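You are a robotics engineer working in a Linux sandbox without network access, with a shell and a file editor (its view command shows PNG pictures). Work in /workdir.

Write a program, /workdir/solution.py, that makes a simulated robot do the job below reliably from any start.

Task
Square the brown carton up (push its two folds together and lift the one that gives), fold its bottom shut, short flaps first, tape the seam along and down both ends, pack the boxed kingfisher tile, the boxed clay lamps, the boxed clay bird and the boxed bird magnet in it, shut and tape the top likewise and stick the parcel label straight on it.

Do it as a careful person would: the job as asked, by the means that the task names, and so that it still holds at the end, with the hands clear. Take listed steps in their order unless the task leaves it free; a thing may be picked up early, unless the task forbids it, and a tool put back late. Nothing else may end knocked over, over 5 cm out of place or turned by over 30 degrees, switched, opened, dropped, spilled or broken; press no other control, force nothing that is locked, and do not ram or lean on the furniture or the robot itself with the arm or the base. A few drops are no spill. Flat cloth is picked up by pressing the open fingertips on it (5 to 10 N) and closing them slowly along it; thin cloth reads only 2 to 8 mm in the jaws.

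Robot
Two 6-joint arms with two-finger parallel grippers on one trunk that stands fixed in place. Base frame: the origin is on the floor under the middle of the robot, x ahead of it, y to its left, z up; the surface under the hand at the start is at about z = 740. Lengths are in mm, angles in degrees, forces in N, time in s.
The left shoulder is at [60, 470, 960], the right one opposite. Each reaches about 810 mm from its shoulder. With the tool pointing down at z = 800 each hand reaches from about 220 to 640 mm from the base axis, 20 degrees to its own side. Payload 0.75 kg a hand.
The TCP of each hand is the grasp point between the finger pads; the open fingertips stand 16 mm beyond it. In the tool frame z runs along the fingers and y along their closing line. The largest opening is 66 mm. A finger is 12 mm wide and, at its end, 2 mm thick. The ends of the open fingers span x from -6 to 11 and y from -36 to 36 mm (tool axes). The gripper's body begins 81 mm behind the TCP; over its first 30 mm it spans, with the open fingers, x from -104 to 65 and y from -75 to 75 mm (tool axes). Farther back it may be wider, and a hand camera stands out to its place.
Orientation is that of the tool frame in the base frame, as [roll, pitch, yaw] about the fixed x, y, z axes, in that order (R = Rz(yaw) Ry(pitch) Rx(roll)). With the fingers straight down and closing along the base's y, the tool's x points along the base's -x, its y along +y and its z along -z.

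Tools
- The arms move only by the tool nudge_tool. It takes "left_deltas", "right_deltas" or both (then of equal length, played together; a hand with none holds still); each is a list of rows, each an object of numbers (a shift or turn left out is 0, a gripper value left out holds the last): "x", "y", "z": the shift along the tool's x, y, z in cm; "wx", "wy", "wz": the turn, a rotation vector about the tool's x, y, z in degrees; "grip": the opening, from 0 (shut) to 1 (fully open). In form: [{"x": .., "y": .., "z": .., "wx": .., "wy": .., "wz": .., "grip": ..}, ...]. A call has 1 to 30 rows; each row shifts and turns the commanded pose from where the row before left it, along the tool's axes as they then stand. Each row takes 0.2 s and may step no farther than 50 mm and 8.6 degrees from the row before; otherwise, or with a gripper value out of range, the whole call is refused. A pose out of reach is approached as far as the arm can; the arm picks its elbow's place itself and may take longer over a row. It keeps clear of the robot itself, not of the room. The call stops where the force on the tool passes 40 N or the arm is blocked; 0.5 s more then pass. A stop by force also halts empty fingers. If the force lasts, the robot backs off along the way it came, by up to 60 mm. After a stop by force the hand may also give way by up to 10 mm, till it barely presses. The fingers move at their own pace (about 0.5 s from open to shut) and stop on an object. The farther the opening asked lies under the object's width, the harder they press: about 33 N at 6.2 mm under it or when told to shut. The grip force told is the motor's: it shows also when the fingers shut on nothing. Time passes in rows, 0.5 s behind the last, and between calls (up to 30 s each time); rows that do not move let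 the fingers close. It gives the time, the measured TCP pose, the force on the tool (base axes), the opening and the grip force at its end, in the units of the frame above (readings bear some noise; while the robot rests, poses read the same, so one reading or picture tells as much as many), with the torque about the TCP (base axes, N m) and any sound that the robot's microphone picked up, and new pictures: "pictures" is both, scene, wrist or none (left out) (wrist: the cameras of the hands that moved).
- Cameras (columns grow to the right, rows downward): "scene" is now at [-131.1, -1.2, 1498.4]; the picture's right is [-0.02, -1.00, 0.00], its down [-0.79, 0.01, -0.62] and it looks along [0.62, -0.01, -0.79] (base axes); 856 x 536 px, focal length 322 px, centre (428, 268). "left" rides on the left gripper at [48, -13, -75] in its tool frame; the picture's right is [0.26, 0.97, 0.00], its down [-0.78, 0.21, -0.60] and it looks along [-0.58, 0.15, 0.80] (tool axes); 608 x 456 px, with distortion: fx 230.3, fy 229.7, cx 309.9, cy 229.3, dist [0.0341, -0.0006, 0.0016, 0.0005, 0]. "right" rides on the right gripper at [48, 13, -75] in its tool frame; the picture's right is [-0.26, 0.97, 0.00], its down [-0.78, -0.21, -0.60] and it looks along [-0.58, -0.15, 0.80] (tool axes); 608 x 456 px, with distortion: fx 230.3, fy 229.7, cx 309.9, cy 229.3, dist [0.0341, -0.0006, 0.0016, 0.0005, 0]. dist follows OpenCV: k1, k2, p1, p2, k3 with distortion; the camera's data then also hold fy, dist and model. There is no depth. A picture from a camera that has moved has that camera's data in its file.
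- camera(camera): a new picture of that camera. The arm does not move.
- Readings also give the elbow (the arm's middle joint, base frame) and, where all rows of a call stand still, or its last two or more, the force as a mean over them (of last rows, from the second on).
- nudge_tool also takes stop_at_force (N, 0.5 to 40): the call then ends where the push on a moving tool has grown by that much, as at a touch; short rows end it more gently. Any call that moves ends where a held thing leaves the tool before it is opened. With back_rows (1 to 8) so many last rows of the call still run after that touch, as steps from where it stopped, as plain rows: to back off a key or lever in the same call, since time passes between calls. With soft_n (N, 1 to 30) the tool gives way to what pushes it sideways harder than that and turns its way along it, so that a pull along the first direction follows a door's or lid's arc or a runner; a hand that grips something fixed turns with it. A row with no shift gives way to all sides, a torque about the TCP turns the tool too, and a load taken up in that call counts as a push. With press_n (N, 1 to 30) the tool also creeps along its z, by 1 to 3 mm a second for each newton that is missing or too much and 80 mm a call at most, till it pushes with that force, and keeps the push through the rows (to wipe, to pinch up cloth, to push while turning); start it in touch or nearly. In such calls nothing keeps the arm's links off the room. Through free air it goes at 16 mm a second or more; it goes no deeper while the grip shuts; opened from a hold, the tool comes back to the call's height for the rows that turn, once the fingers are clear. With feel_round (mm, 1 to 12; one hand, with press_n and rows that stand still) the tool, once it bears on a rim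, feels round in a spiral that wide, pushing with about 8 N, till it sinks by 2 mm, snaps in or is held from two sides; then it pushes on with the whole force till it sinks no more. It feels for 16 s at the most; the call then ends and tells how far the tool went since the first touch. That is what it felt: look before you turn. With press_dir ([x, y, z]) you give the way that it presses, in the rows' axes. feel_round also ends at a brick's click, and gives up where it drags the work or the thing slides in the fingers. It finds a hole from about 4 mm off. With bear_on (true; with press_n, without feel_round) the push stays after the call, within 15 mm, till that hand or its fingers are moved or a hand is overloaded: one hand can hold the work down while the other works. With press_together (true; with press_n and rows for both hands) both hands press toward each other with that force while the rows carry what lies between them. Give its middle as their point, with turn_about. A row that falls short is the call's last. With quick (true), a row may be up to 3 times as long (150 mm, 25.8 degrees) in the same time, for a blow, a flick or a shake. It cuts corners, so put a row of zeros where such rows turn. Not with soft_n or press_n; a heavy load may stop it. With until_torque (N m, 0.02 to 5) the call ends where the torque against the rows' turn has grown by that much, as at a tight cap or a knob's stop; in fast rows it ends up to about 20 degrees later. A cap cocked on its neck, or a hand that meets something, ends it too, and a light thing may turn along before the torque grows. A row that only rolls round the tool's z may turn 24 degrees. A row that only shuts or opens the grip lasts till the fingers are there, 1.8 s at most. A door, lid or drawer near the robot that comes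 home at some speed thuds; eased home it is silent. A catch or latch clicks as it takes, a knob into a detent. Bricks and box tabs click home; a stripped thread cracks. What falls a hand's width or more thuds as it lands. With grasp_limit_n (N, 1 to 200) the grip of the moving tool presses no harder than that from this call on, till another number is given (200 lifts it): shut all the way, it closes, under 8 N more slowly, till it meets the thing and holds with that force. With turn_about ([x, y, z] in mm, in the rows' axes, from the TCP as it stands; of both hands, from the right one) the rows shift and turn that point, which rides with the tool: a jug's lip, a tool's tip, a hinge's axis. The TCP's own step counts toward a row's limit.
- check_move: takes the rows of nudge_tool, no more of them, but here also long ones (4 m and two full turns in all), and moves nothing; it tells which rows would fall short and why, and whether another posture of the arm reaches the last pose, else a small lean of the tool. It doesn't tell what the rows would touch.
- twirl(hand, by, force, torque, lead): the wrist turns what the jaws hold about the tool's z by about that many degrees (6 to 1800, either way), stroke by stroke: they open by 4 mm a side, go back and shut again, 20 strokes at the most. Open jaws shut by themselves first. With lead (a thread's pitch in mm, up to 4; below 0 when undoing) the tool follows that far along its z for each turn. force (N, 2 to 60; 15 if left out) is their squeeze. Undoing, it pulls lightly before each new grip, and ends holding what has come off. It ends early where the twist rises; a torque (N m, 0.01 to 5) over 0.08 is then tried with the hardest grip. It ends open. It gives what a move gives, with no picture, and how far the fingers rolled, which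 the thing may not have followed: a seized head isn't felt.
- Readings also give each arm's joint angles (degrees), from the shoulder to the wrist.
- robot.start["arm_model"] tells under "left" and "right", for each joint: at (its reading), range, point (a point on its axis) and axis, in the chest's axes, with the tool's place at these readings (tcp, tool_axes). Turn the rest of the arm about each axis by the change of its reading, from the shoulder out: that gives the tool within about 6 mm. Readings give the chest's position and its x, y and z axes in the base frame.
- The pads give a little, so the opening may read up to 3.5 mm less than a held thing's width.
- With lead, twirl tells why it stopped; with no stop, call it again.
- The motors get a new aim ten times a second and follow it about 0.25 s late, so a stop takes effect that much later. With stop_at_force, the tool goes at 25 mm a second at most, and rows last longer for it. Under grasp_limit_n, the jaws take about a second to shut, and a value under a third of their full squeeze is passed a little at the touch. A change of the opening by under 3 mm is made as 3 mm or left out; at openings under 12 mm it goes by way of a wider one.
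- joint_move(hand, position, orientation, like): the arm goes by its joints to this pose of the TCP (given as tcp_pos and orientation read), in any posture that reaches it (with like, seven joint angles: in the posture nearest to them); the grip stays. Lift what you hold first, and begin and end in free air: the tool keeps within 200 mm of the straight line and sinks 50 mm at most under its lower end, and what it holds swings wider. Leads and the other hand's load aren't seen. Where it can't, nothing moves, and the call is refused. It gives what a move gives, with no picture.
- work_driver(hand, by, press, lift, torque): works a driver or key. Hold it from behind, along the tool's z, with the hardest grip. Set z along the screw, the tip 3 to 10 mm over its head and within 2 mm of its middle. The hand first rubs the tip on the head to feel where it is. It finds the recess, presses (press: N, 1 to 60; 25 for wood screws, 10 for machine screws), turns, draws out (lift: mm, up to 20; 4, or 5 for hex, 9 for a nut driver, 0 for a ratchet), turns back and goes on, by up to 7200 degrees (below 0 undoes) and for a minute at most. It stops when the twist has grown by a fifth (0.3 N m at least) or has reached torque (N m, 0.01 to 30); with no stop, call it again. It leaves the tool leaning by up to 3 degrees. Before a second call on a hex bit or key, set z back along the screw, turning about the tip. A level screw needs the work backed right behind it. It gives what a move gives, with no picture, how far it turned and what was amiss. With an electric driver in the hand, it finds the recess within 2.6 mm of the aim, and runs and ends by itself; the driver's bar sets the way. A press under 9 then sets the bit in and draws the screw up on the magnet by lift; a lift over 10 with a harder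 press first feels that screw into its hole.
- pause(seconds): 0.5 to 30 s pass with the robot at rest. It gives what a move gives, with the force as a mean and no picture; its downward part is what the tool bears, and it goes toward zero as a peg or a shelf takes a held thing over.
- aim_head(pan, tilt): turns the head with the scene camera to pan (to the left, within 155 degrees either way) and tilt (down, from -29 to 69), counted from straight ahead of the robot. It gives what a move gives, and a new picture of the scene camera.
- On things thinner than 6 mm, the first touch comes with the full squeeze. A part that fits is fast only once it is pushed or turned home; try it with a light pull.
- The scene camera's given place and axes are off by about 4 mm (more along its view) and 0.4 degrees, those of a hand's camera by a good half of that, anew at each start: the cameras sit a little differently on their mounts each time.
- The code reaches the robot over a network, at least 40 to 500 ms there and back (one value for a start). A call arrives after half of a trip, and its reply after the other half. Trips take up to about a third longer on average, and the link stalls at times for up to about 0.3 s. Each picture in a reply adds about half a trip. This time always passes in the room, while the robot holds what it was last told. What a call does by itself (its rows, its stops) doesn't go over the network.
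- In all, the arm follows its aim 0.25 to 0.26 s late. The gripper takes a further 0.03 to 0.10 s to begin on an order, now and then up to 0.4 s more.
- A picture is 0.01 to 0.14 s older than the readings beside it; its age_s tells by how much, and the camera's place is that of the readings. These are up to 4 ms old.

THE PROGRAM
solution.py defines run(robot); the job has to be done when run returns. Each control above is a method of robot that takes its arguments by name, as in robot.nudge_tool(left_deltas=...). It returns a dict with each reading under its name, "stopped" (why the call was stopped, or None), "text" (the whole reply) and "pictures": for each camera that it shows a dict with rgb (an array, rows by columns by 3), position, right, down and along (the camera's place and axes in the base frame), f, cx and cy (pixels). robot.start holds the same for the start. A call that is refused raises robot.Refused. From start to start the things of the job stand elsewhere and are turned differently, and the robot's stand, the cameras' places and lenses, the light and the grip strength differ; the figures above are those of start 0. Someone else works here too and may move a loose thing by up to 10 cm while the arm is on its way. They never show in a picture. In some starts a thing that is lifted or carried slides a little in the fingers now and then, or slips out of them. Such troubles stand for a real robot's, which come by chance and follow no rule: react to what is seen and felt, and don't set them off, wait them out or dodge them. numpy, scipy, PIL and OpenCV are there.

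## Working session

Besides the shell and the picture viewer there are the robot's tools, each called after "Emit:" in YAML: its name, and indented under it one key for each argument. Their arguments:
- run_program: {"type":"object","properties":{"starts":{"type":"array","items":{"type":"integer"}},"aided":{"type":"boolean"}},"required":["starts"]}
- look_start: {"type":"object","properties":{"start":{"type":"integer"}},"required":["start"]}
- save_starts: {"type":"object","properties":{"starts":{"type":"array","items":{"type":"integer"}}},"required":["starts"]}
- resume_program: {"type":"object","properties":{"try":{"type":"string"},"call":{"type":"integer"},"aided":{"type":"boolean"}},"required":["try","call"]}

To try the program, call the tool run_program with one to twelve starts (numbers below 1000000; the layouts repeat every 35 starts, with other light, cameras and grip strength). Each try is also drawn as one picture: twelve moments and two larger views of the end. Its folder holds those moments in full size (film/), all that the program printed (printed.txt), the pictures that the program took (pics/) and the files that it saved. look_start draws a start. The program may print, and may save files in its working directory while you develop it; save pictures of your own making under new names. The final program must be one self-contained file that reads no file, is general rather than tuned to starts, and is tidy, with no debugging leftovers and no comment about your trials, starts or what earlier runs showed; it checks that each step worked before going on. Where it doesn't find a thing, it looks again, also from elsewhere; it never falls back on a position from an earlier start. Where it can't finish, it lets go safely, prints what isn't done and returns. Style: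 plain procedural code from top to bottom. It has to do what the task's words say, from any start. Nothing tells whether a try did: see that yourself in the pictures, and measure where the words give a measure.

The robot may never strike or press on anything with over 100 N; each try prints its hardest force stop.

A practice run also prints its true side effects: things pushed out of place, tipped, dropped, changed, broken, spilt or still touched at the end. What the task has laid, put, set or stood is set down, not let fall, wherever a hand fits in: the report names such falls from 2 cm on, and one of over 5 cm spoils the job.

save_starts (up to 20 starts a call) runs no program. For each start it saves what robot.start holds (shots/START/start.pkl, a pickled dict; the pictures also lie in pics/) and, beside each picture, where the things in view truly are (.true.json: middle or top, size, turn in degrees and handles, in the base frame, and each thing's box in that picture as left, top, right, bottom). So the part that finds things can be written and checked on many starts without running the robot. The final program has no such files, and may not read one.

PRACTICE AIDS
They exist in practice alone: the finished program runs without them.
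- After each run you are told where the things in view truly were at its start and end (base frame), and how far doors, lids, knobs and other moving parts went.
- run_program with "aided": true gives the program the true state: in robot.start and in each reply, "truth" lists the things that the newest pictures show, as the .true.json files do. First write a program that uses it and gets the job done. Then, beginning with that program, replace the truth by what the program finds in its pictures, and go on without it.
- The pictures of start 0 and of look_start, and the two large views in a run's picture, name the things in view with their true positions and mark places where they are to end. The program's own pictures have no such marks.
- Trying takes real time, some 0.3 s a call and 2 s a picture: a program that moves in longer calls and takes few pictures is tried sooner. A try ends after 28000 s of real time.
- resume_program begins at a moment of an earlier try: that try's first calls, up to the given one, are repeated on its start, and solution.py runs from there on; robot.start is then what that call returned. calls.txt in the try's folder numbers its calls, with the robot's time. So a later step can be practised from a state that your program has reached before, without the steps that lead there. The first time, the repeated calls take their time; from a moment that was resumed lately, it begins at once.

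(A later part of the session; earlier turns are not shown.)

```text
truly, at the start (base frame, mm): boxed kingfisher tile middle [341.0, 292.0, 765.0], turned -152.0 degrees; brown carton inside top [431.0, 75.0, 818.0], turned -103.0 degrees; boxed clay lamps middle [572.0, 274.0, 767.0], turned 13.0 degrees; boxed clay bird middle [600.0, 386.0, 770.0], turned 56.0 degrees; boxed bird magnet middle [499.0, 474.0, 763.0], turned -96.0 degrees; parcel label middle [468.0, -424.0, 827.0], turned -97.0 degrees; brown carton back bottom flap middle [354.0, -62.0, 751.0], turned to 0.0 degrees (shut 90.0, open 0.0); brown carton back wall middle [441.0, -81.0, 751.0], turned to 178.0 degrees (shut 90.0, open 0.0); order ware board middle [457.0, 349.0, 746.0], turned -95.0 degrees; brown carton front bottom flap middle [388.0, 84.0, 742.0], turned to 0.0 degrees (shut 90.0, open 0.0); brown carton left bottom flap middle [398.0, 113.0, 748.0], turned to 0.0 degrees (shut 90.0, open 0.0); brown carton back top flap middle [528.0, -101.0, 751.0], turned to 0.0 degrees (shut 90.0, open 0.0); brown carton left wall middle [481.0, 94.0, 748.0], turned to 2.0 degrees (shut 90.0, open 0.0); brown carton front top flap middle [561.0, 45.0, 742.0], turned to 0.0 degrees (shut 90.0, open 0.0); blue tape gun middle [477.0, -292.0, 781.0], turned -7.0 degrees; brown carton left top flap middle [564.0, 75.0, 748.0], turned to 0.0 degrees (shut 90.0, open 0.0)
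truly, at the end (base frame, mm): brown carton middle [436.0, 16.0, 792.0], turned -91.0 degrees; parcel label middle [326.0, 11.0, 846.0], turned 1.0 degrees; brown carton right top flap middle [357.0, -53.0, 839.0], turned to 90.0 degrees (shut 90.0, open 0.0); brown carton left top flap middle [361.0, 85.0, 839.0], turned to 90.0 degrees (shut 90.0, open 0.0); brown carton right wall middle [356.0, -91.0, 792.0], turned to 88.8 degrees (shut 90.0, open 0.0); blue tape gun middle [475.0, -291.0, 781.0], turned -6.0 degrees; brown carton left wall middle [361.0, 123.0, 792.0], turned to 88.8 degrees (shut 90.0, open 0.0); order ware board middle [457.0, 349.0, 746.0], turned -95.0 degrees; label feeder middle [494.0, -427.0, 789.0], turned -97.0 degrees; packing ware board middle [471.0, -358.0, 746.0], turned -97.0 degrees; brown carton back top flap middle [320.0, 15.0, 843.0], turned to 90.2 degrees (shut 90.0, open 0.0); brown carton front top flap middle [398.0, 16.0, 843.0], turned to 90.3 degrees (shut 90.0, open 0.0); brown carton back wall middle [282.0, 16.0, 792.0], turned to 91.2 degrees (shut 90.0, open 0.0)
truly, parts that move: brown carton back bottom flap turns from 90 (shut) to 0 (open) degrees: 0 at the start, -1.1 to 90.3 on the way, 90.1 at the end; brown carton back wall turns from 90 (shut) to 0 (open) degrees: 178 at the start, 45 to 178 on the way, 91.2 at the end; brown carton front bottom flap turns from 90 (shut) to 0 (open) degrees: 0 at the start, 0 to 90.3 on the way, 90.1 at the end; brown carton left bottom flap turns from 90 (shut) to 0 (open) degrees: 0 at the start, 0 to 146.5 on the way, 89.7 at the end; brown carton back top flap turns from 90 (shut) to 0 (open) degrees: 0 at the start, -100.5 to 90.3 on the way, 90.2 at the end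; brown carton left wall turns from 90 (shut) to 0 (open) degrees: 2 at the start, 2 to 135 on the way, 88.8 at the end; brown carton front top flap turns from 90 (shut) to 0 (open) degrees: 0 at the start, -95.2 to 90.3 on the way, 90.3 at the end; brown carton left top flap turns from 90 (shut) to 0 (open) degrees: 0 at the start, -76.4 to 144.5 on the way, 90 at the end

start 1039: the program ran to its end; ended at 1151 s after 690 calls; force stops 0; side effects: none; picture: runs/106_start1039/film.png
truly, at the start (base frame, mm): brown carton middle [399.0, 105.0, 742.0], turned -90.0 degrees; boxed kingfisher tile middle [487.0, 460.0, 765.0], turned -128.0 degrees; brown carton inside top [355.0, 105.0, 818.0], turned -90.0 degrees; boxed clay lamps middle [404.0, 279.0, 767.0], turned -29.0 degrees; boxed clay bird middle [311.0, 377.0, 770.0], turned 122.0 degrees; boxed bird magnet middle [291.0, 459.0, 763.0], turned -167.0 degrees; parcel label middle [422.0, -358.0, 827.0], turned -90.0 degrees; brown carton back bottom flap middle [311.0, -45.0, 751.0], turned to 0.0 degrees (shut 90.0, open 0.0); brown carton back wall middle [399.0, -45.0, 751.0], turned to 178.0 degrees (shut 90.0, open 0.0); brown carton front bottom flap middle [310.0, 105.0, 742.0], turned to 0.0 degrees (shut 90.0, open 0.0); brown carton left bottom flap middle [314.0, 135.0, 748.0], turned to 0.0 degrees (shut 90.0, open 0.0); brown carton left wall middle [399.0, 135.0, 748.0], turned to 2.0 degrees (shut 90.0, open 0.0); order ware board middle [426.0, 387.0, 746.0], turned -92.0 degrees; brown carton back top flap middle [488.0, -45.0, 751.0], turned to 0.0 degrees (shut 90.0, open 0.0); blue tape gun middle [416.0, -225.0, 781.0], turned 0.0 degrees; brown carton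 front top flap middle [488.0, 105.0, 742.0], turned to 0.0 degrees (shut 90.0, open 0.0)
truly, at the end (base frame, mm): brown carton middle [428.0, 18.0, 792.0], turned -90.0 degrees; parcel label middle [316.0, 23.0, 845.0], turned 2.0 degrees; blue tape gun middle [419.0, -226.0, 781.0], turned 0.0 degrees; label feeder middle [452.0, -357.0, 789.0], turned -90.0 degrees; brown carton right top flap middle [351.0, -50.0, 839.0], turned to 89.9 degrees (shut 90.0, open 0.0); brown carton left top flap middle [351.0, 87.0, 839.0], turned to 90.0 degrees (shut 90.0, open 0.0); brown carton right wall middle [351.0, -88.0, 792.0], turned to 90.0 degrees (shut 90.0, open 0.0); packing ware board middle [421.0, -291.0, 746.0], turned -90.0 degrees; brown carton left wall middle [351.0, 125.0, 792.0], turned to 90.0 degrees (shut 90.0, open 0.0); order ware board middle [426.0, 387.0, 746.0], turned -92.0 degrees; brown carton back top flap middle [313.0, 19.0, 843.0], turned to 90.2 degrees (shut 90.0, open 0.0); brown carton front top flap middle [390.0, 18.0, 843.0], turned to 90.3 degrees (shut 90.0, open 0.0); brown carton back wall middle [274.0, 19.0, 792.0], turned to 90.0 degrees (shut 90.0, open 0.0)
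truly, parts that move: brown carton back bottom flap turns from 90 (shut) to 0 (open) degrees: 0 at the start, -1.9 to 90.3 on the way, 90.1 at the end; brown carton back wall turns from 90 (shut) to 0 (open) degrees: 178 at the start, 45 to 178 on the way, 90 at the end; brown carton front bottom flap turns from 90 (shut) to 0 (open) degrees: 0 at the start, 0 to 90.3 on the way, 90 at the end; brown carton left bottom flap turns from 90 (shut) to 0 (open) degrees: 0 at the start, 0 to 144.3 on the way, 89.7 at the end; brown carton left wall turns from 90 (shut) to 0 (open) degrees: 2 at the start, 2 to 135 on the way, 90 at the end; brown carton back top flap turns from 90 (shut) to 0 (open) degrees: 0 at the start, -102.3 to 90.3 on the way, 90.2 at the end; brown carton front top flap turns from 90 (shut) to 0 (open) degrees: 0 at the start, -94.3 to 90.3 on the way, 90.3 at the end; brown carton left top flap turns from 90 (shut) to 0 (open) degrees: 0 at the start, -72.3 to 144.8 on the way, 90 at the end

start 1040: the program ran to its end; ended at 1159 s after 679 calls; force stops 0; side effects: none; picture: runs/106_start1040/film.png
truly, at the start (base frame, mm): brown carton middle [416.0, 165.0, 742.0], turned -89.0 degrees; boxed kingfisher tile middle [315.0, 350.0, 765.0], turned -107.0 degrees; brown carton inside top [371.0, 164.0, 818.0], turned -89.0 degrees; boxed clay lamps middle [566.0, 423.0, 767.0], turned 108.0 degrees; boxed clay bird middle [470.0, 556.0, 770.0], turned -173.0 degrees; boxed bird magnet middle [450.0, 366.0, 763.0], turned -69.0 degrees; parcel label middle [424.0, -332.0, 827.0], turned -96.0 degrees; brown carton back bottom flap middle [331.0, 13.0, 751.0], turned to 0.0 degrees (shut 90.0, open 0.0); brown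 carton back wall middle [419.0, 15.0, 751.0], turned to 178.0 degrees (shut 90.0, open 0.0); brown carton back top flap middle [508.0, 18.0, 751.0], turned to 0.0 degrees (shut 90.0, open 0.0); brown carton front bottom flap middle [327.0, 163.0, 742.0], turned to 0.0 degrees (shut 90.0, open 0.0); brown carton left bottom flap middle [330.0, 193.0, 748.0], turned to 0.0 degrees (shut 90.0, open 0.0); blue tape gun middle [431.0, -200.0, 781.0], turned -6.0 degrees; brown carton left wall middle [415.0, 195.0, 748.0], turned to 2.0 degrees (shut 90.0, open 0.0); brown carton front top flap middle [505.0, 168.0, 742.0], turned to 0.0 degrees (shut 90.0, open 0.0); brown carton left top flap middle [500.0, 198.0, 748.0], turned to 0.0 degrees (shut 90.0, open 0.0)
truly, at the end (base frame, mm): brown carton middle [432.0, 17.0, 792.0], turned -92.0 degrees; parcel label middle [321.0, 17.0, 845.0], turned 1.0 degrees; label feeder middle [450.0, -335.0, 789.0], turned -96.0 degrees; brown carton right top flap middle [353.0, -50.0, 839.0], turned to 90.0 degrees (shut 90.0, open 0.0); blue tape gun middle [431.0, -200.0, 781.0], turned -5.0 degrees; brown carton left top flap middle [359.0, 87.0, 839.0], turned to 90.0 degrees (shut 90.0, open 0.0); brown carton right wall middle [352.0, -88.0, 792.0], turned to 89.0 degrees (shut 90.0, open 0.0); packing ware board middle [426.0, -266.0, 746.0], turned -96.0 degrees; brown carton left wall middle [359.0, 125.0, 792.0], turned to 89.0 degrees (shut 90.0, open 0.0); brown carton back top flap middle [317.0, 19.0, 843.0], turned to 90.2 degrees (shut 90.0, open 0.0); order ware board middle [432.0, 445.0, 746.0], turned -83.0 degrees; brown carton front top flap middle [394.0, 18.0, 843.0], turned to 90.3 degrees (shut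 90.0, open 0.0); brown carton back wall middle [279.0, 20.0, 792.0], turned to 91.0 degrees (shut 90.0, open 0.0)
truly, parts that move: brown carton back bottom flap turns from 90 (shut) to 0 (open) degrees: 0 at the start, -7.5 to 90.3 on the way, 90.1 at the end; brown carton back wall turns from 90 (shut) to 0 (open) degrees: 178 at the start, 45 to 178 on the way, 91 at the end; brown carton back top flap turns from 90 (shut) to 0 (open) degrees: 0 at the start, -101.9 to 90.3 on the way, 90.2 at the end; brown carton front bottom flap turns from 90 (shut) to 0 (open) degrees: 0 at the start, -0.2 to 90.3 on the way, 90 at the end; brown carton left bottom flap turns from 90 (shut) to 0 (open) degrees: 0 at the start, -0.1 to 146.9 on the way, 89.7 at the end; brown carton left wall turns from 90 (shut) to 0 (open) degrees: 2 at the start, 2 to 135 on the way, 89 at the end; brown carton front top flap turns from 90 (shut) to 0 (open) degrees: 0 at the start, -100.3 to 90.3 on the way, 90.3 at the end; brown carton left top flap turns from 90 (shut) to 0 (open) degrees: 0 at the start, -76.3 to 143.8 on the way, 90 at the end

start 1041: the program ran to its end; ended at 1230 s after 739 calls; force stops 0; side effects: none; picture: runs/106_start1041/film.png
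truly, at the start (base frame, mm): brown carton middle [468.0, 175.0, 742.0], turned -78.0 degrees; boxed kingfisher tile middle [349.0, 509.0, 765.0], turned -8.0 degrees; brown carton inside top [425.0, 166.0, 818.0], turned -78.0 degrees; boxed clay lamps middle [574.0, 376.0, 767.0], turned -5.0 degrees; boxed clay bird middle [437.0, 447.0, 770.0], turned 166.0 degrees; boxed bird magnet middle [343.0, 385.0, 763.0], turned 41.0 degrees; parcel label middle [465.0, -308.0, 827.0], turned -91.0 degrees; brown carton back bottom flap middle [412.0, 11.0, 751.0], turned to 0.0 degrees (shut 90.0, open 0.0); brown carton back wall middle [499.0, 28.0, 751.0], turned to 178.0 degrees (shut 90.0, open 0.0); blue tape gun middle [460.0, -175.0, 781.0], turned -1.0 degrees; brown carton front bottom flap middle [381.0, 157.0, 742.0], turned to 0.0 degrees (shut 90.0, open 0.0); brown carton left bottom flap middle [379.0, 188.0, 748.0], turned to 0.0 degrees (shut 90.0, open 0.0); brown carton back top flap middle [586.0, 46.0, 751.0], turned to 0.0 degrees (shut 90.0, open 0.0); brown carton left wall middle [462.0, 205.0, 748.0], turned to 2.0 degrees (shut 90.0, open 0.0); order ware board middle [481.0, 451.0, 746.0], turned -93.0 degrees; packing ware board middle [461.0, -242.0, 746.0], turned -91.0 degrees
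truly, at the end (base frame, mm): brown carton middle [434.0, 21.0, 792.0], turned -91.0 degrees; parcel label middle [324.0, 10.0, 846.0], turned 0.0 degrees; brown carton right top flap middle [356.0, -49.0, 839.0], turned to 90.0 degrees (shut 90.0, open 0.0); label feeder middle [488.0, -308.0, 789.0], turned -90.0 degrees; brown carton left top flap middle [359.0, 88.0, 839.0], turned to 90.3 degrees (shut 90.0, open 0.0); brown carton right wall middle [356.0, -87.0, 792.0], turned to 88.4 degrees (shut 90.0, open 0.0); brown carton left wall middle [359.0, 127.0, 792.0], turned to 88.4 degrees (shut 90.0, open 0.0); blue tape gun middle [466.0, -169.0, 781.0], turned -1.0 degrees; packing ware board middle [461.0, -242.0, 746.0], turned -91.0 degrees; brown carton back top flap middle [319.0, 18.0, 843.0], turned to 90.3 degrees (shut 90.0, open 0.0); brown carton front top flap middle [396.0, 21.0, 843.0], turned to 90.3 degrees (shut 90.0, open 0.0); order ware board middle [481.0, 451.0, 746.0], turned -93.0 degrees; brown carton back wall middle [281.0, 19.0, 792.0], turned to 91.6 degrees (shut 90.0, open 0.0)
truly, parts that move: brown carton back bottom flap turns from 90 (shut) to 0 (open) degrees: 0 at the start, -4.7 to 90.4 on the way, 90.1 at the end; brown carton back wall turns from 90 (shut) to 0 (open) degrees: 178 at the start, 45 to 178 on the way, 91.6 at the end; brown carton front bottom flap turns from 90 (shut) to 0 (open) degrees: 0 at the start, 0 to 90.4 on the way, 90 at the end; brown carton left bottom flap turns from 90 (shut) to 0 (open) degrees: 0 at the start, -0.9 to 151.1 on the way, 89.7 at the end; brown carton back top flap turns from 90 (shut) to 0 (open) degrees: 0 at the start, -101.7 to 90.3 on the way, 90.3 at the end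; brown carton left wall turns from 90 (shut) to 0 (open) degrees: 2 at the start, 2 to 135 on the way, 88.4 at the end; brown carton left top flap turns from 90 (shut) to 0 (open) degrees: 0 at the start, -79.6 to 149 on the way, 90.3 at the end; brown carton front top flap turns from 90 (shut) to 0 (open) degrees: 0 at the start, -105 to 90.4 on the way, 90.3 at the end

start 1042: the program ran to its end; ended at 1120 s after 671 calls; force stops 0; side effects: none; picture: runs/106_start1042/film.png
truly, at the start (base frame, mm): brown carton middle [431.0, 169.0, 742.0], turned -96.0 degrees; boxed kingfisher tile middle [311.0, 382.0, 765.0], turned -3.0 degrees; brown carton inside top [386.0, 173.0, 818.0], turned -96.0 degrees; boxed clay lamps middle [513.0, 347.0, 767.0], turned 78.0 degrees; boxed clay bird middle [318.0, 476.0, 770.0], turned -165.0 degrees; boxed bird magnet middle [527.0, 448.0, 763.0], turned -2.0 degrees; parcel label middle [449.0, -319.0, 827.0], turned -79.0 degrees; brown carton back bottom flap middle [326.0, 29.0, 751.0], turned to 0.0 degrees (shut 90.0, open 0.0); brown carton back wall middle [414.0, 19.0, 751.0], turned to 178.0 degrees (shut 90.0, open 0.0); brown carton front bottom flap middle [342.0, 178.0, 742.0], turned to 0.0 degrees (shut 90.0, open 0.0); brown carton left bottom flap middle [349.0, 208.0, 748.0], turned to 0.0 degrees (shut 90.0, open 0.0); brown carton back top flap middle [503.0, 10.0, 751.0], turned to 0.0 degrees (shut 90.0, open 0.0); brown carton left wall middle [434.0, 198.0, 748.0], turned to 2.0 degrees (shut 90.0, open 0.0); blue tape gun middle [418.0, -190.0, 781.0], turned 11.0 degrees; brown carton front top flap middle [519.0, 159.0, 742.0], turned to 0.0 degrees (shut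 90.0, open 0.0); brown carton left top flap middle [518.0, 189.0, 748.0], turned to 0.0 degrees (shut 90.0, open 0.0)
truly, at the end (base frame, mm): brown carton middle [434.0, 18.0, 792.0], turned -89.0 degrees; parcel label middle [324.0, 18.0, 845.0], turned -1.0 degrees; label feeder middle [475.0, -314.0, 789.0], turned -79.0 degrees; brown carton right top flap middle [358.0, -52.0, 839.0], turned to 90.0 degrees (shut 90.0, open 0.0); brown carton left top flap middle [356.0, 85.0, 839.0], turned to 90.0 degrees (shut 90.0, open 0.0); blue tape gun middle [424.0, -189.0, 781.0], turned 11.0 degrees; brown carton right wall middle [359.0, -90.0, 792.0], turned to 89.9 degrees (shut 90.0, open 0.0); brown carton left wall middle [356.0, 123.0, 792.0], turned to 89.9 degrees (shut 90.0, open 0.0); packing ware board middle [433.0, -255.0, 746.0], turned -79.0 degrees; order ware board middle [410.0, 440.0, 746.0], turned -86.0 degrees; brown carton back top flap middle [319.0, 16.0, 843.0], turned to 90.2 degrees (shut 90.0, open 0.0); brown carton front top flap middle [396.0, 17.0, 843.0], turned to 90.3 degrees (shut 90.0, open 0.0); brown carton back wall middle [280.0, 15.0, 792.0], turned to 90.1 degrees (shut 90.0, open 0.0)
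truly, parts that move: brown carton back bottom flap turns from 90 (shut) to 0 (open) degrees: 0 at the start, -6.1 to 90.3 on the way, 90.1 at the end; brown carton back wall turns from 90 (shut) to 0 (open) degrees: 178 at the start, 45 to 178 on the way, 90.1 at the end; brown carton front bottom flap turns from 90 (shut) to 0 (open) degrees: 0 at the start, 0 to 90.3 on the way, 90 at the end; brown carton left bottom flap turns from 90 (shut) to 0 (open) degrees: 0 at the start, -0.7 to 146.1 on the way, 89.7 at the end; brown carton back top flap turns from 90 (shut) to 0 (open) degrees: 0 at the start, -96.5 to 90.3 on the way, 90.2 at the end; brown carton left wall turns from 90 (shut) to 0 (open) degrees: 2 at the start, 2 to 135 on the way, 89.9 at the end; brown carton front top flap turns from 90 (shut) to 0 (open) degrees: 0 at the start, -96 to 90.3 on the way, 90.3 at the end; brown carton left top flap turns from 90 (shut) to 0 (open) degrees: 0 at the start, -75.1 to 146.1 on the way, 90 at the end

start 1043: the program ran to its end; ended at 1115 s after 699 calls; force stops 0; side effects: boxed kingfisher tile was let fall 2 cm into its place; picture: runs/106_start1043/film.png
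truly, at the start (base frame, mm): brown carton middle [448.0, -1.0, 742.0], turned -94.0 degrees; boxed kingfisher tile middle [355.0, 228.0, 765.0], turned -176.0 degrees; brown carton inside top [404.0, 2.0, 818.0], turned -94.0 degrees; boxed clay lamps middle [326.0, 347.0, 767.0], turned -121.0 degrees; boxed clay bird middle [591.0, 337.0, 770.0], turned 116.0 degrees; boxed bird magnet middle [480.0, 203.0, 763.0], turned 82.0 degrees; parcel label middle [486.0, -475.0, 827.0], turned -94.0 degrees; brown carton back bottom flap middle [351.0, -145.0, 751.0], turned to 0.0 degrees (shut 90.0, open 0.0); brown carton left bottom flap middle [366.0, 35.0, 748.0], turned to 0.0 degrees (shut 90.0, open 0.0); brown carton front bottom flap middle [360.0, 5.0, 742.0], turned to 0.0 degrees (shut 90.0, open 0.0); order ware board middle [456.0, 289.0, 746.0], turned -93.0 degrees; brown carton back wall middle [439.0, -150.0, 751.0], turned to 178.0 degrees (shut 90.0, open 0.0); brown carton left wall middle [450.0, 30.0, 748.0], turned to 2.0 degrees (shut 90.0, open 0.0); brown carton back top flap middle [528.0, -156.0, 751.0], turned to 0.0 degrees (shut 90.0, open 0.0); brown carton left top flap middle [535.0, 24.0, 748.0], turned to 0.0 degrees (shut 90.0, open 0.0); brown carton front top flap middle [537.0, -6.0, 742.0], turned to 0.0 degrees (shut 90.0, open 0.0)
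truly, at the end (base frame, mm): brown carton middle [433.0, 3.0, 792.0], turned -91.0 degrees; parcel label middle [322.0, 6.0, 845.0], turned 0.0 degrees; brown carton right top flap middle [356.0, -64.0, 839.0], turned to 89.9 degrees (shut 90.0, open 0.0); brown carton left top flap middle [357.0, 74.0, 839.0], turned to 89.9 degrees (shut 90.0, open 0.0); brown carton right wall middle [355.0, -102.0, 792.0], turned to 90.5 degrees (shut 90.0, open 0.0); blue tape gun middle [470.0, -342.0, 781.0], turned 0.0 degrees; brown carton left wall middle [358.0, 112.0, 792.0], turned to 90.5 degrees (shut 90.0, open 0.0); order ware board middle [456.0, 289.0, 746.0], turned -93.0 degrees; brown carton back top flap middle [318.0, 6.0, 843.0], turned to 90.2 degrees (shut 90.0, open 0.0); brown carton front top flap middle [395.0, 4.0, 843.0], turned to 90.2 degrees (shut 90.0, open 0.0); packing ware board middle [485.0, -409.0, 746.0], turned -94.0 degrees; label feeder middle [512.0, -477.0, 789.0], turned -94.0 degrees; brown carton back wall middle [280.0, 7.0, 792.0], turned to 89.5 degrees (shut 90.0, open 0.0)
truly, parts that move: brown carton back bottom flap turns from 90 (shut) to 0 (open) degrees: 0 at the start, 0 to 90.3 on the way, 90.1 at the end; brown carton left bottom flap turns from 90 (shut) to 0 (open) degrees: 0 at the start, -1.2 to 143.5 on the way, 89.7 at the end; brown carton front bottom flap turns from 90 (shut) to 0 (open) degrees: 0 at the start, 0 to 90.3 on the way, 90 at the end; brown carton back wall turns from 90 (shut) to 0 (open) degrees: 178 at the start, 45.5 to 178 on the way, 89.5 at the end; brown carton left wall turns from 90 (shut) to 0 (open) degrees: 2 at the start, 2 to 134.5 on the way, 90.5 at the end; brown carton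 back top flap turns from 90 (shut) to 0 (open) degrees: 0 at the start, -94.3 to 90.3 on the way, 90.2 at the end; brown carton left top flap turns from 90 (shut) to 0 (open) degrees: 0 at the start, -72.8 to 141.2 on the way, 89.9 at the end; brown carton front top flap turns from 90 (shut) to 0 (open) degrees: 0 at the start, -91.5 to 90.3 on the way, 90.2 at the end
```

```bash
cd /workdir && for s in 1082 1065 1059 1035 1036 1037 1038 1039 1040 1041 1042 1043; do echo "$s: $(cat runs/106_start$s/printed.txt | tr '\n' '|' | cut -c1-300)"; done; cat tmp/sheet.py; python tmp/sheet.py tmp/s1.png 106_start1082 106_start1065 106_start1059 106_start1035; python tmp/sheet.py tmp/s2.png 106_start1036 106_start1037 106_start1038 106_start1039;  python tmp/sheet.py tmp/s3.png 106_start1040 106_start1041 106_start1042 106_start1043
```

```text
1082: 
1065: 
1059: 
1035: 
1036: 
1037: 
1038: 
1039: 
1040: 
1041: 
1042: 
1043: 
# usage: sheet.py out run...  : per run packed carton, final top, left end, right end
import sys,glob,json,cv2,numpy as np,re
def load(f):
    d=json.load(open(f[:-3]+'json'));return cv2.imread(f),d
def virt(f,p,half,size=250,gain=True):
    im,d=load(f);eye=np.array(d['position']);A=np.column_stack([d['right'],d['down'],d['along']])
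    z=np.array(p,float)-eye;dist=np.linalg.norm(z);z/=dist;x=np.cross(z,[0,0,1.]);x/=np.linalg.norm(x);y=np.cross(z,x)
    u,v=np.meshgrid(*[np.linspace(-1,1,size)*half/dist]*2);L=(z+u[...,None]*x+v[...,None]*y)@A
    a,b=L[...,0]/L[...,2],L[...,1]/L[...,2];k=d.get('dist',[0]*5);r=a*a+b*b;g=1+k[0]*r+k[1]*r*r
    o=cv2.remap(im,(a*g*d['f']+d['cx']).astype('f4'),(b*g*d.get('fy',d['f'])+d['cy']).astype('f4'),cv2.INTER_CUBIC)
    return (255*(o/255.)**0.7).astype('u1') if gain else o
rows=[]
for run in sys.argv[2:]:
    F=lambda c:sorted(glob.glob('/workdir/runs/%s/pics/*_%s.png'%(run,c)),key=lambda f:int(f.split('/')[-1].split('_')[0]))
    S=F('scene');best=None
    def count(f):
        h=cv2.cvtColor(virt(f,[360,10,770],95,120,False),cv2.COLOR_BGR2HSV).astype(int);H,s,v=h[...,0]*2,h[...,1],h[...,2]
        return min(((H>155)&(H<195)&(s>45)).sum(),(((H<15)|(H>345))&(s>90)&(v>60)).sum(),((H>46)&(H<62)&(s>150)).sum()*2)
    good=[f for f in S[len(S)//3:] if count(f)>25];packed=good[-1] if good else S[-1]
    # the last look at the goods: first picture of the last group that shows three colours
    tiles=[virt(good[-2] if len(good)>1 else packed,[360,15,790],150),virt(S[-1],[358,20,830],150),virt(F('left')[-1],[358,125,800],135),virt(F('right')[-1],[358,-90,800],135)]
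    cv2.putText(tiles[0],run.split('start')[1],(4,20),0,.7,(255,0,255),2);rows.append(np.hstack(tiles))
cv2.imwrite(sys.argv[1],np.vstack(rows))
```

View /workdir/tmp/s1.png

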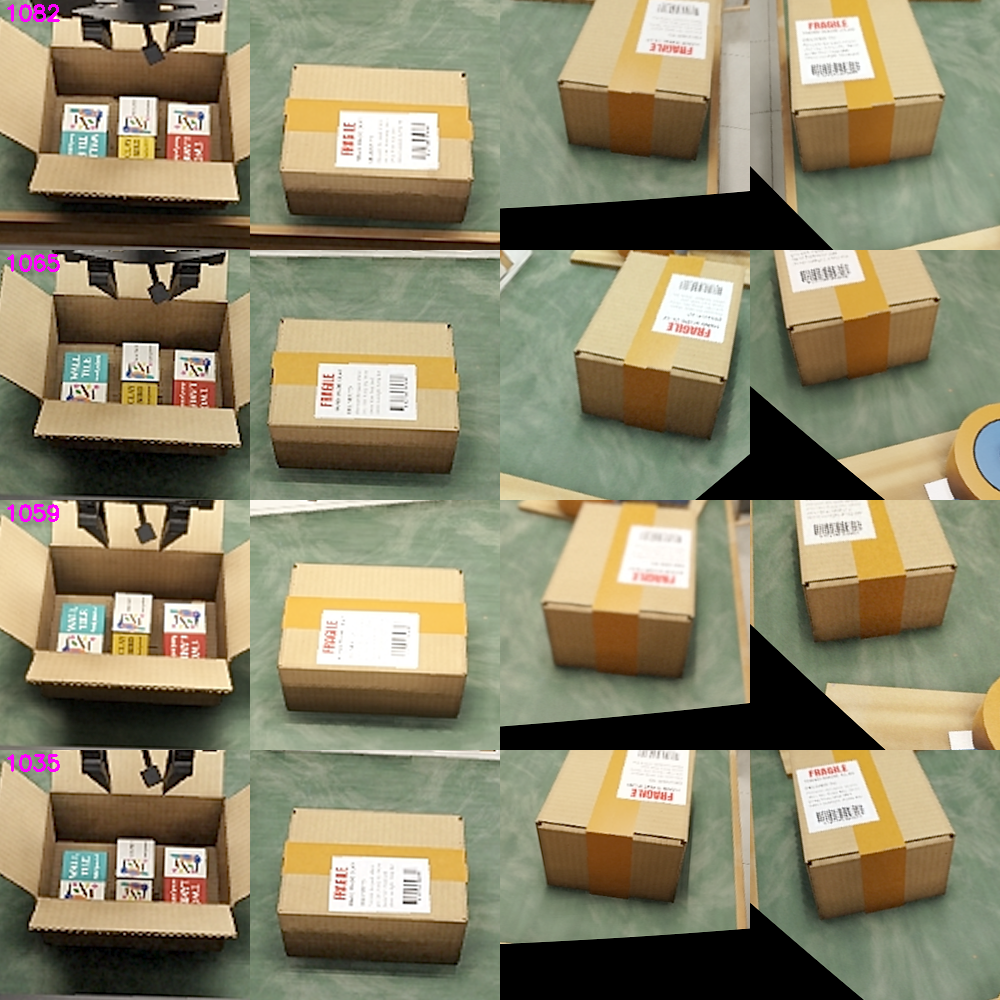

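View /workdir/tmp/s2.png

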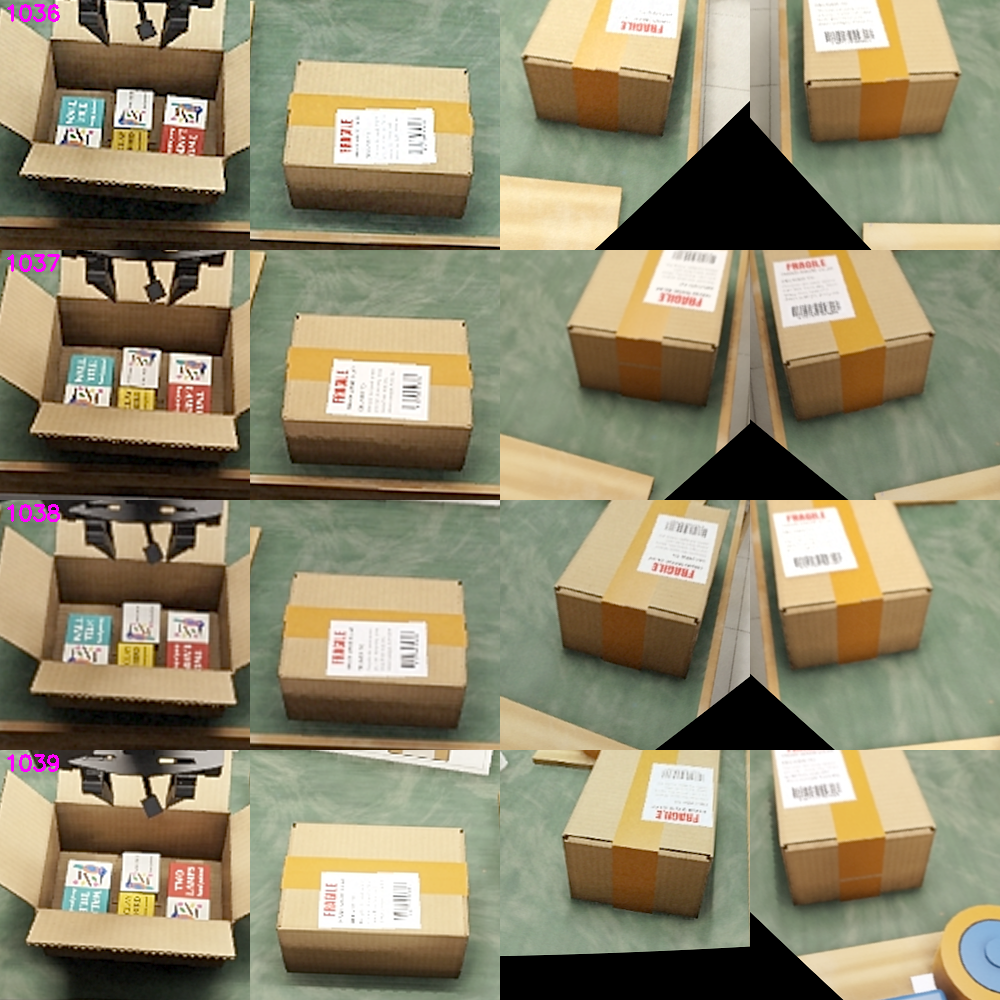

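View /workdir/tmp/s3.png

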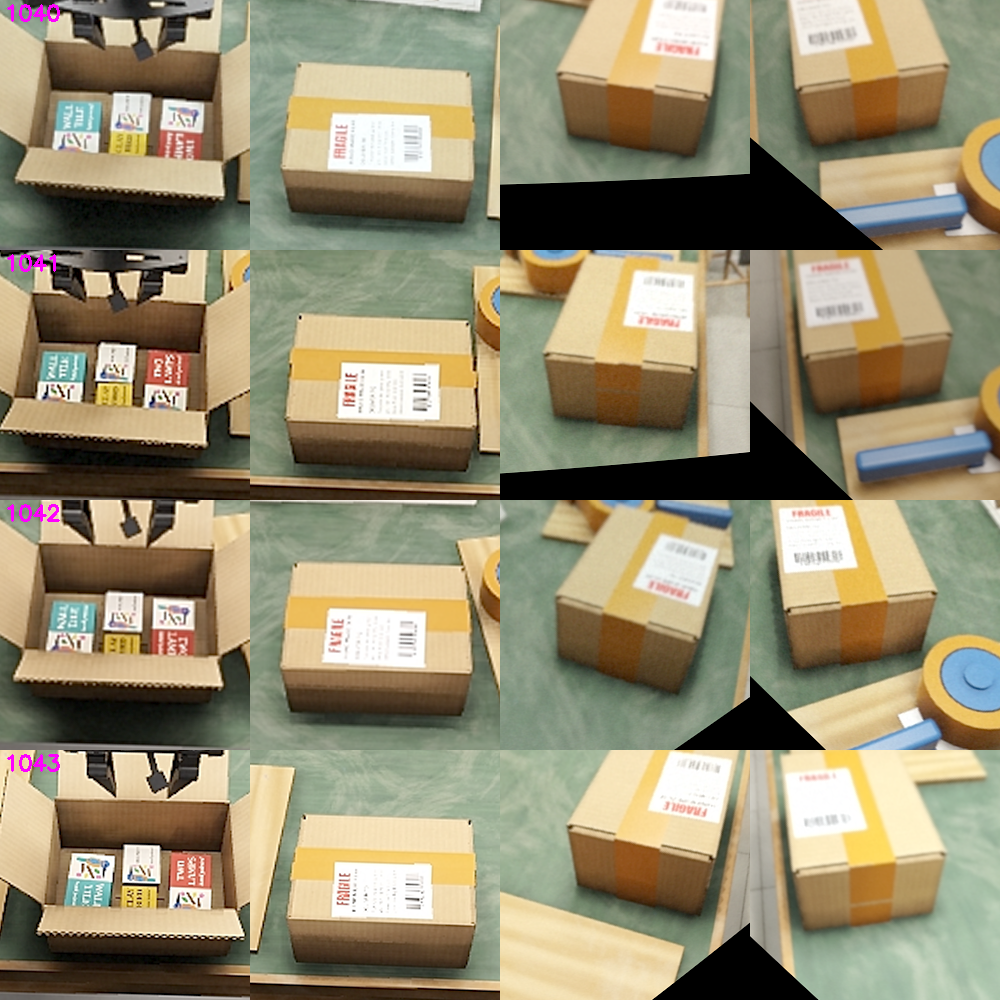

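```bash
cd /workdir; cat tmp/cs.py; python tmp/cs.py 106_start1059 | fold -w 220 | head -60
```

```text
# usage: cs.py run [from] : call string, and scene picture numbers against call numbers
import sys,glob
r=sys.argv[1];a=int(sys.argv[2]) if len(sys.argv)>2 else 0
L=[l.split() for l in open('/workdir/runs/%s/calls.txt'%r)]
out=[{'nudge_tool':'n','camera':'c','joint_move':'J','pause':'P','aim_head':'H'}.get(l[3],'?') for l in L]
for i in range(a,len(out),100): print('%4d'%(i+1),''.join(out[i:i+100]),L[i][1])
P=sorted((int(f.split('/')[-1].split('_')[0]),f.split('_')[-1][0]) for f in glob.glob('/workdir/runs/%s/pics/*.png'%r))
C=[i+1 for i,c in enumerate(out) if c=='c']
print('call>pic',' '.join('%d>%d'%(c,p[0]) for c,p in list(zip(C[::-1],P[::-1]))[::-1] if p[1]=='s' and c>a))
   1 HJJnccnccnccnccnccnccnccncccnnncccnnnnncccnncccnnnnnnnnnnnnnnnnnnnnnncccnnncccnnnnPnncccnnnnnnnnnnnc 1.3
 101 ccncccnnnPncccncccnnnPnncccncccnnnnnncccncccnncccnnnnnnccnnnnnncccnnnJncccnPncccncccnnnnnnnnnnnncccn 195.5
 201 nnnnncccnnncccnnnnnnnnnnnnnnncccnnJnnnnncccnnnncccnncccnnnnnncccncccncccncccncccnnnnnncccncccnncccnn 392.3
 301 nnnnncccncccnncccnnnnnncccncccncccnnnnnccnccnnnncccnnnJncccnPncccncccnnnnnnnnnnnncccnnnnnncccnnncccn 579.7
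 401 nnnnnnnnnnnnnnncccnnJnnnnncccnnnncccnncccnnnnnncccncccncccncccnnnnnncccncccnnncccnnnnnncccncccncccnn 765.6
 501 nnnncccncccnncccnnnPncccnncccnnnPncccnnccnnnnncccnnnnnnccnnccnnnnnnncccnnnnnnnnccnnccnnnnnnnncccnnnn 942.1
 601 nnccnnnccnnnnnnnnnnncccnnnnnccncccnnnPncccncccnnnPnncccncccnnnPnncccncccnnnPnncccncccnnnPnncccncccnn 1117.5
 701 nnnncccncccnncccnnnnnnccnccnnnncccnnnJncccnPncccncccnnnnnnnnnnncccnnnnnnnncccnnnnnnnncccnnnnnncccnnn 1339.1
 801 cccnnnnnnnnnnnnnnncccnnJnnnnncccnnnncccnncccnnnnnncccncccncccncccnJnncccnnnnnncccncccnJnncccnnnnnncc 1498.3
 901 cncccnncccnnnnnncccncccncccnnnnnnccnccnnnnncccnnnJncccnPncccncccnnnnnnnnnnncccnnnnnnnncccnnnnnnnnccc 1661.7
1001 nnnnnncccnnncccnnnnnnnnnnnnncccnnJnnnnncccnnnncccnncccnnnnnncccncccncccnnccnnnnnnnnnnJncccccnnnnnnnn 1824.9
1101 nnnnnnnnnnnnJnccc 2001.8
call>pic 28>34 32>39 40>48 45>54 70>85 76>92 86>105 100>122 104>126 112>136 116>140 125>150 129>154 138>163 142>167 147>172 156>181 164>189 172>197 178>203 182>207 197>223 206>232 212>238 230>257 241>268 248>275 253>280 
262>289 266>293 270>297 274>301 278>305 287>314 291>318 296>323 306>333 310>337 315>342 324>351 328>355 332>359 340>367 343>370 349>376 357>384 363>390 367>394 382>409 391>418 397>424 416>444 427>455 434>462 439>467 448>
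476 452>480 456>484 460>488 469>497 473>501 479>507 488>516 492>520 496>524 505>533 509>537 514>542 522>550 527>555 535>563 540>568 547>575 556>584 560>588 569>597 580>608 584>612 594>622 603>631 608>636 621>649 629>657 
632>660 640>668 644>672 653>681 657>685 666>694 670>698 679>707 683>711 692>720 696>724 705>733 709>737 714>742 723>751 726>754 732>760 740>768 746>774 750>778 764>792 775>803 786>814 795>823 801>829 819>847 830>858 837>
865 842>870 851>879 855>883 859>887 863>891 870>898 879>907 883>911 890>918 899>927 903>931 908>936 917>945 921>949 925>953 934>962 937>965 944>972 952>980 958>986 962>990 976>1004 987>1015 998>1026 1007>1035 1013>1041 1
029>1057 1040>1068 1047>1075 1052>1080 1061>1089 1065>1093 1069>1097 1074>1102 1088>1116 1091>1119 1115>1143
```

View /workdir/runs/106_start1059/film.png

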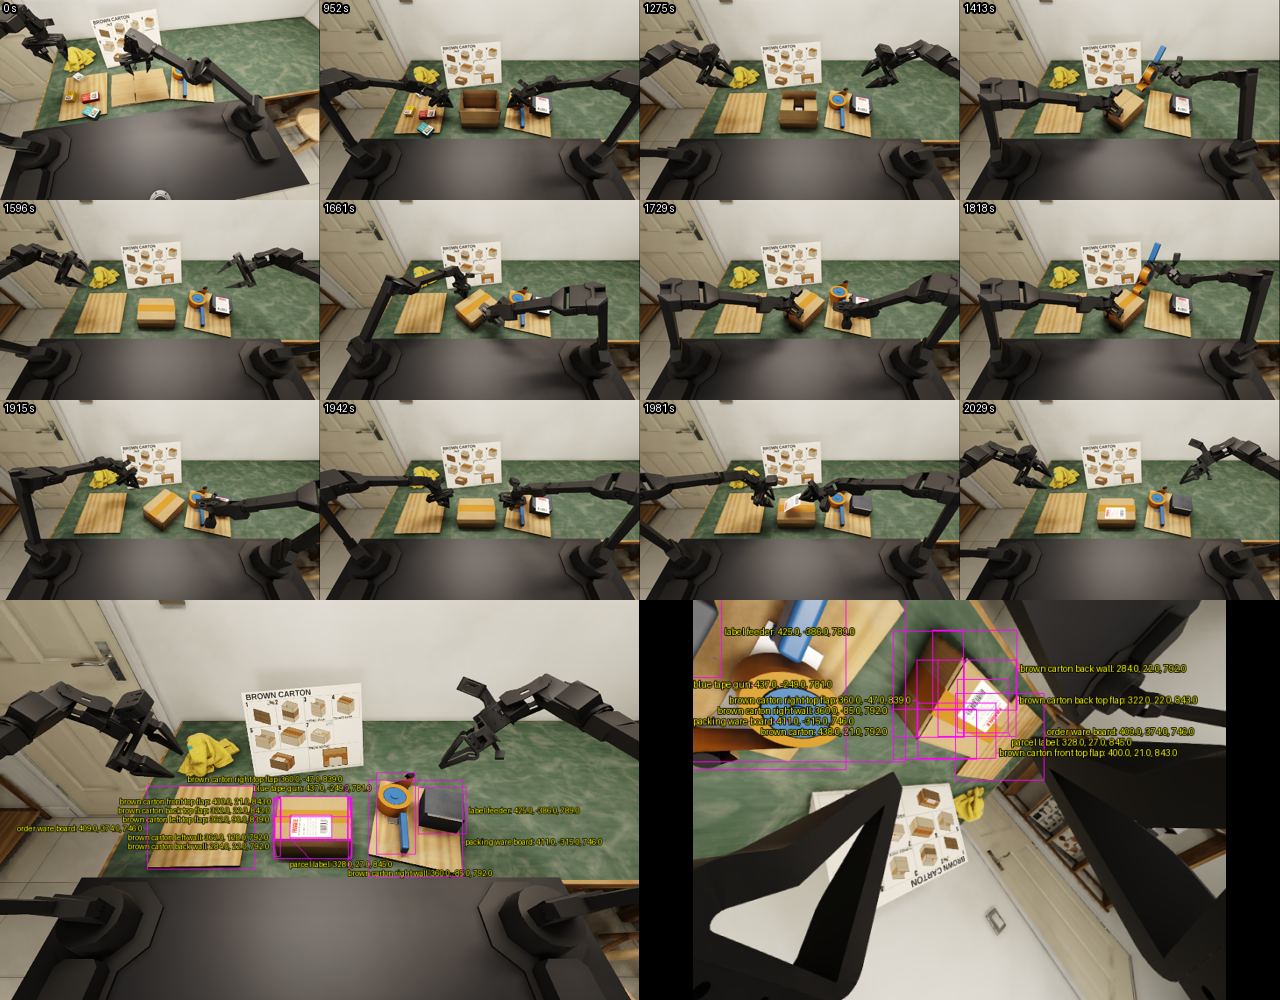

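```bash
cd /workdir && cat tmp/fp.py; grep -n "def tape_seam" -A48 src/e_steps.py; grep -n "def taped_parts" -B30 -A32 src/d2_find.py; python tmp/cs.py 106_start1043 | fold -w 220
```

```text
# usage: fp.py run n:cam[:x0,y0,w] ... -> tmp/a.png  (pictures of a run of the final build; n = picture number)
import sys,glob,cv2,numpy as np
run=sys.argv[1];ims=[]
for a in sys.argv[2:]:
    if ':' not in a: run=a;continue
    n,cam,*c=a.split(':');F=glob.glob('/workdir/runs/%s/pics/*_%s.png'%(run,{'s':'scene','l':'left','r':'right'}[cam]))
    num=lambda f:int(f.split('/')[-1].split('_')[0])
    f=min(F,key=lambda f:abs(num(f)-int(n)));im=cv2.imread(f)
    if cam=='s' or c:
        x0,y0,w=map(int,c[0].split(',')) if c else (290,90,340);im=im[y0:y0+w*3//4,x0:x0+w]
    im=cv2.resize(im,(440,330),interpolation=cv2.INTER_AREA if im.shape[1]>440 else cv2.INTER_CUBIC);cv2.putText(im,str(num(f)),(4,18),0,.6,(255,0,255),2);ims.append(im)
k=min(3,len(ims));ims+=[0*ims[0]]*(-len(ims)%k)
cv2.imwrite('/workdir/tmp/a.png',np.vstack([np.hstack(ims[i:i+k]) for i in range(0,len(ims),k)]))
708:def tape_seam(place):
709-    """Tape the folded flaps, put the gun back, turn the carton square at a place, and look the tape over.
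710-
711-    The roller presses best on the end where it begins, so if the other end has stayed bare the carton is turned round.
712-    """
713-    box = NOW.box
714-    for passes_left in (2, 1, 0):
715-        if not box.taped:
716-            if min(box.flaps[2:]) < 35:
717-                shift_carton(work_place(), -90)
718-                fold_flaps()
719-            shift_carton(*tape_place(), 0.4)
720-            hold_flaps()
721-            take_gun()
722-            lay_tape()
723-            return_gun()
724-            find_carton()
725-        shift_carton(place, -90)
726-        last_end, seam, first_end = taped_parts()
727-        if last_end and seam and first_end:
728-            return
729-        if seam and not passes_left:
730-            NOW.flaws.append("tape both ends of a seam")
731-            return
732-        box.taped = False
733-        if first_end and not last_end:
734-            turn_round()
735-        if not seam:
736-            find_long_flaps()
737-    raise Failed("the tape does not cover the seam")
738-
739-
740-# ---------------------------------------------------------------- the goods
741-
742-def plan_setting(name, grip):
743-    """How to set a good into the carton with a grip (fingertips and tool axes, in the good's axes); None if out of reach."""
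744-    size, (along, across), (top, e, m) = NOW.goods[name].size, GOODS[name].place, lid()
745-    walls, floor, options = dotted(carton_faces(NOW.box)), np.r_[(top + e * along + m * across)[:2], TABLE + (7 if along else 3.5)], []
746-    for flip, roll, pitch in itertools.product((90, -90), (0, 7, 13), (0, 8, -8, 16, -16)):
747-        axes = turn(m * -roll * np.sign(along)) @ turn(e * pitch) @ rot_z(NOW.box.az + flip)
748-        rest = at(floor + Z * (2 + np.abs(axes[2]) @ size / 2) + axes @ grip[0], axes @ grip[1])
749-        options.append((min(hand_clearance(rest, size[1] + 7, walls), 6) - (roll + abs(pitch)) / 8, rest, flip))
750-    inward = -unit(e * along + m * across)
751-    for _, rest, flip in sorted(options, key=lambda item: -item[0])[:12]:
752-        poses = [(rest[0] + Z * up + inward * off, rest[1]) for up, off in ((170, 28), (55, 12), (0, 0))]
753-        spare, first = room("left", poses)
754-        if spare > 6:
755-            return SimpleNamespace(poses=poses, first=first, middle=floor + Z * size[2] / 2, az=NOW.box.az + flip)
756-    return None
308-
309-
310-def find_packed(name):
311-    """See that a good lies where it was set down, else find where it has got to."""
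312-    good, NOW.views = NOW.goods[name], look("scene", "left")
313-    match = fit(NOW.views[1:], good_shape(good), pose_of(good), 25, 25)
314-    report(good, match)  # DEV
315-    if worth(match) > 0.42:
316-        note(good, match[0])
317-    else:
318-        find_fallen(name, lid()[0])
319-
320-
321-def taped_share():
322-    """The shares of the left end, the seam and the right end that show tape: it is more orange than the card beside it."""
323-    (top, e, m), edge, faces = lid(), LONG + 1.75, carton_faces(NOW.box)
324-    along = np.r_[np.linspace(-34, -10, 5) - edge, np.linspace(-96, 96, 17), np.linspace(10, 34, 5) + edge]
325-    middles = top + np.outer(np.clip(along, -edge, edge), e) - np.outer(np.maximum(np.abs(along) - edge, 0), Z)
326-    normals = np.where(np.abs(along)[:, None] > edge, np.outer(np.sign(along), e), Z)
327-    points, taped = middles[:, None] + np.outer([-55, -45, -12, -6, 6, 12, 45, 55], m), np.zeros(len(along), bool)
328-    for view in NOW.views:
329-        pixels, sight = project(view, points), view.eye - middles
330-        light = np.log(cv2.GaussianBlur(view.rgb, (0, 0), 0.8).astype(np.float32) + 10)
331-        view.layers["tint", 0] = light[..., 0] - light[..., 2]
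332-        tint = sample(view, "tint", pixels)
333-        shown = (sample(view, "free", pixels).min(1) > 0.9) & ((sight * normals).sum(1) > 0.15 * np.linalg.norm(sight, axis=1))
334-        taped |= shown & in_sight(view.eye, middles, faces) & (tint[:, 2:6].min(1) - np.median(tint[:, [0, 1, 6, 7]], axis=1) > 0.3)
335-    return np.array([taped[:5].mean(), taped[5:-5].mean(), taped[-5:].mean()])
336-
337-
338:def taped_parts():
339-    """Look, from elsewhere too, whether the left end, the whole seam and the right end are taped."""
340-    shares = np.zeros(3)
341-    for number in range(2):
342-        if not all(shares > (0.79, 0.95, 0.79)):
343-            NOW.views = look_from_aside(HANDS, lid()[0] - Z * 20, number)
344-            note(NOW.box, fit(NOW.views, carton_shape(NOW.box), pose_of(NOW.box), 8, 5)[0])
345-            shares = np.maximum(shares, taped_share())
346-            log("tape", shares * 100);dump("tape", NOW.views)  # DEV
347-    return shares > (0.79, 0.95, 0.79)
348-
349-
350-def find_held_label():
351-    """How far the label in the right hand is turned to the side and set off to the side, seen from above."""
352-    NOW.views, (p, rotation), matches = look("scene", "left"), where("right"), []
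353-    across = unit(cross(rotation[:, 2], Z))
354-    for droop in (4, 13, 22, 31):
355-        along = turn(across * -droop) @ rotation[:, 2]
356-        axes = np.column_stack([along, -across, cross(along, -across)])
357-        matches.append(fit(NOW.views, label_shape(), (p + rotation @ TIP + along * 38, axes), 16, 14, axes))
358-    (middle, axes), _ = match = max(matches, key=worth)
359-    report_label(match, across, middle - p)  # DEV
360-    if worth(match) < 0.3:
361-        ARM["right"].holds = None
362-        raise Failed("the label is not in the hand")
363-    return np.degrees(np.arcsin(axes[:, 0] @ across)), (middle - p) @ across
364-
365-
366-def label_is_straight():
367-    """Look for the label on the carton's top."""
368-    top, _, m = lid()
369-    NOW.views = look_from_aside(HANDS, top)
370-    note(NOW.box, fit(NOW.views, carton_shape(NOW.box), pose_of(NOW.box), 20, 10)[0])
   1 HJJnccnccnccnccnccnccnccnccccnncccnnnnncccnncccnnnnncccnncccnnnnnnnnnnnnnnnnnnnnnncccnnncccncccncccn 1.1
 101 nnPnncccnnnnnnnnnnncccncccnnnPncccncccnnnPnncccncccnnnnnncccncccnncccnnnnnccnnncccnnnJncccnPncccnccc 140.6
 201 nnnnnnnnnnnncccnnnnnncccnnncccnnnnnnnnnnnnnnnncccnnJnnnnncccnnnncccncccnnnnnncccncccncccncccnnnnnncc 344.8
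 301 cncccnncccnnnnnncccncccnncccnnnPncccnncccnnnPncccnnnccnnnnnnnnnncccnnnnnnnnccnnccnnnnnncccnnnnnccnnn 501.0
 401 ccnnccnnnnnnnnnnnncccnnnnnccnnnccnccnnnnnnnnncccnnnnnnccncccnnnPncccncccnnnPnncccncccnnnPnncccnJnncc 659.3
 501 cnnnnnncccncccnncccnnnnJnnccnccnnnnnncccnnnJncccnPncccncccnnnnnnnnnnnncccnnnnnncccnnncccnnnnnnnnnnnn 829.7
 601 nnncccnnJnnnnncccnnnncccnJnncccnnnnnncccncccnJncccnJnnccnnnnnnnnJnnJncccccnnnnnnnnnnnnnnnnnnnnJnccc 979.1
call>pic 28>33 29>34 32>38 40>47 45>52 53>61 58>67 83>97 89>104 93>108 97>112 106>123 120>140 124>144 132>154 136>158 145>168 149>172 158>182 162>186 167>191 175>200 180>205 188>213 194>219 198>223 213>239 222>248 228>25
4 247>274 258>285 265>292 269>296 278>305 282>309 286>313 290>317 299>326 303>330 308>335 317>344 321>348 326>353 334>361 339>366 347>374 353>380 365>392 376>403 380>407 388>415 396>423 401>428 405>432 419>446 427>454 43
2>459 435>462 446>473 455>482 458>485 466>493 470>497 479>506 483>510 492>519 499>526 508>535 512>539 517>544 527>554 530>557 538>565 546>573 552>579 556>583 571>598 580>607 586>613 604>631 615>642 622>649 629>656 638>66
5 642>669 648>675 655>682 670>697 673>700 697>724
```

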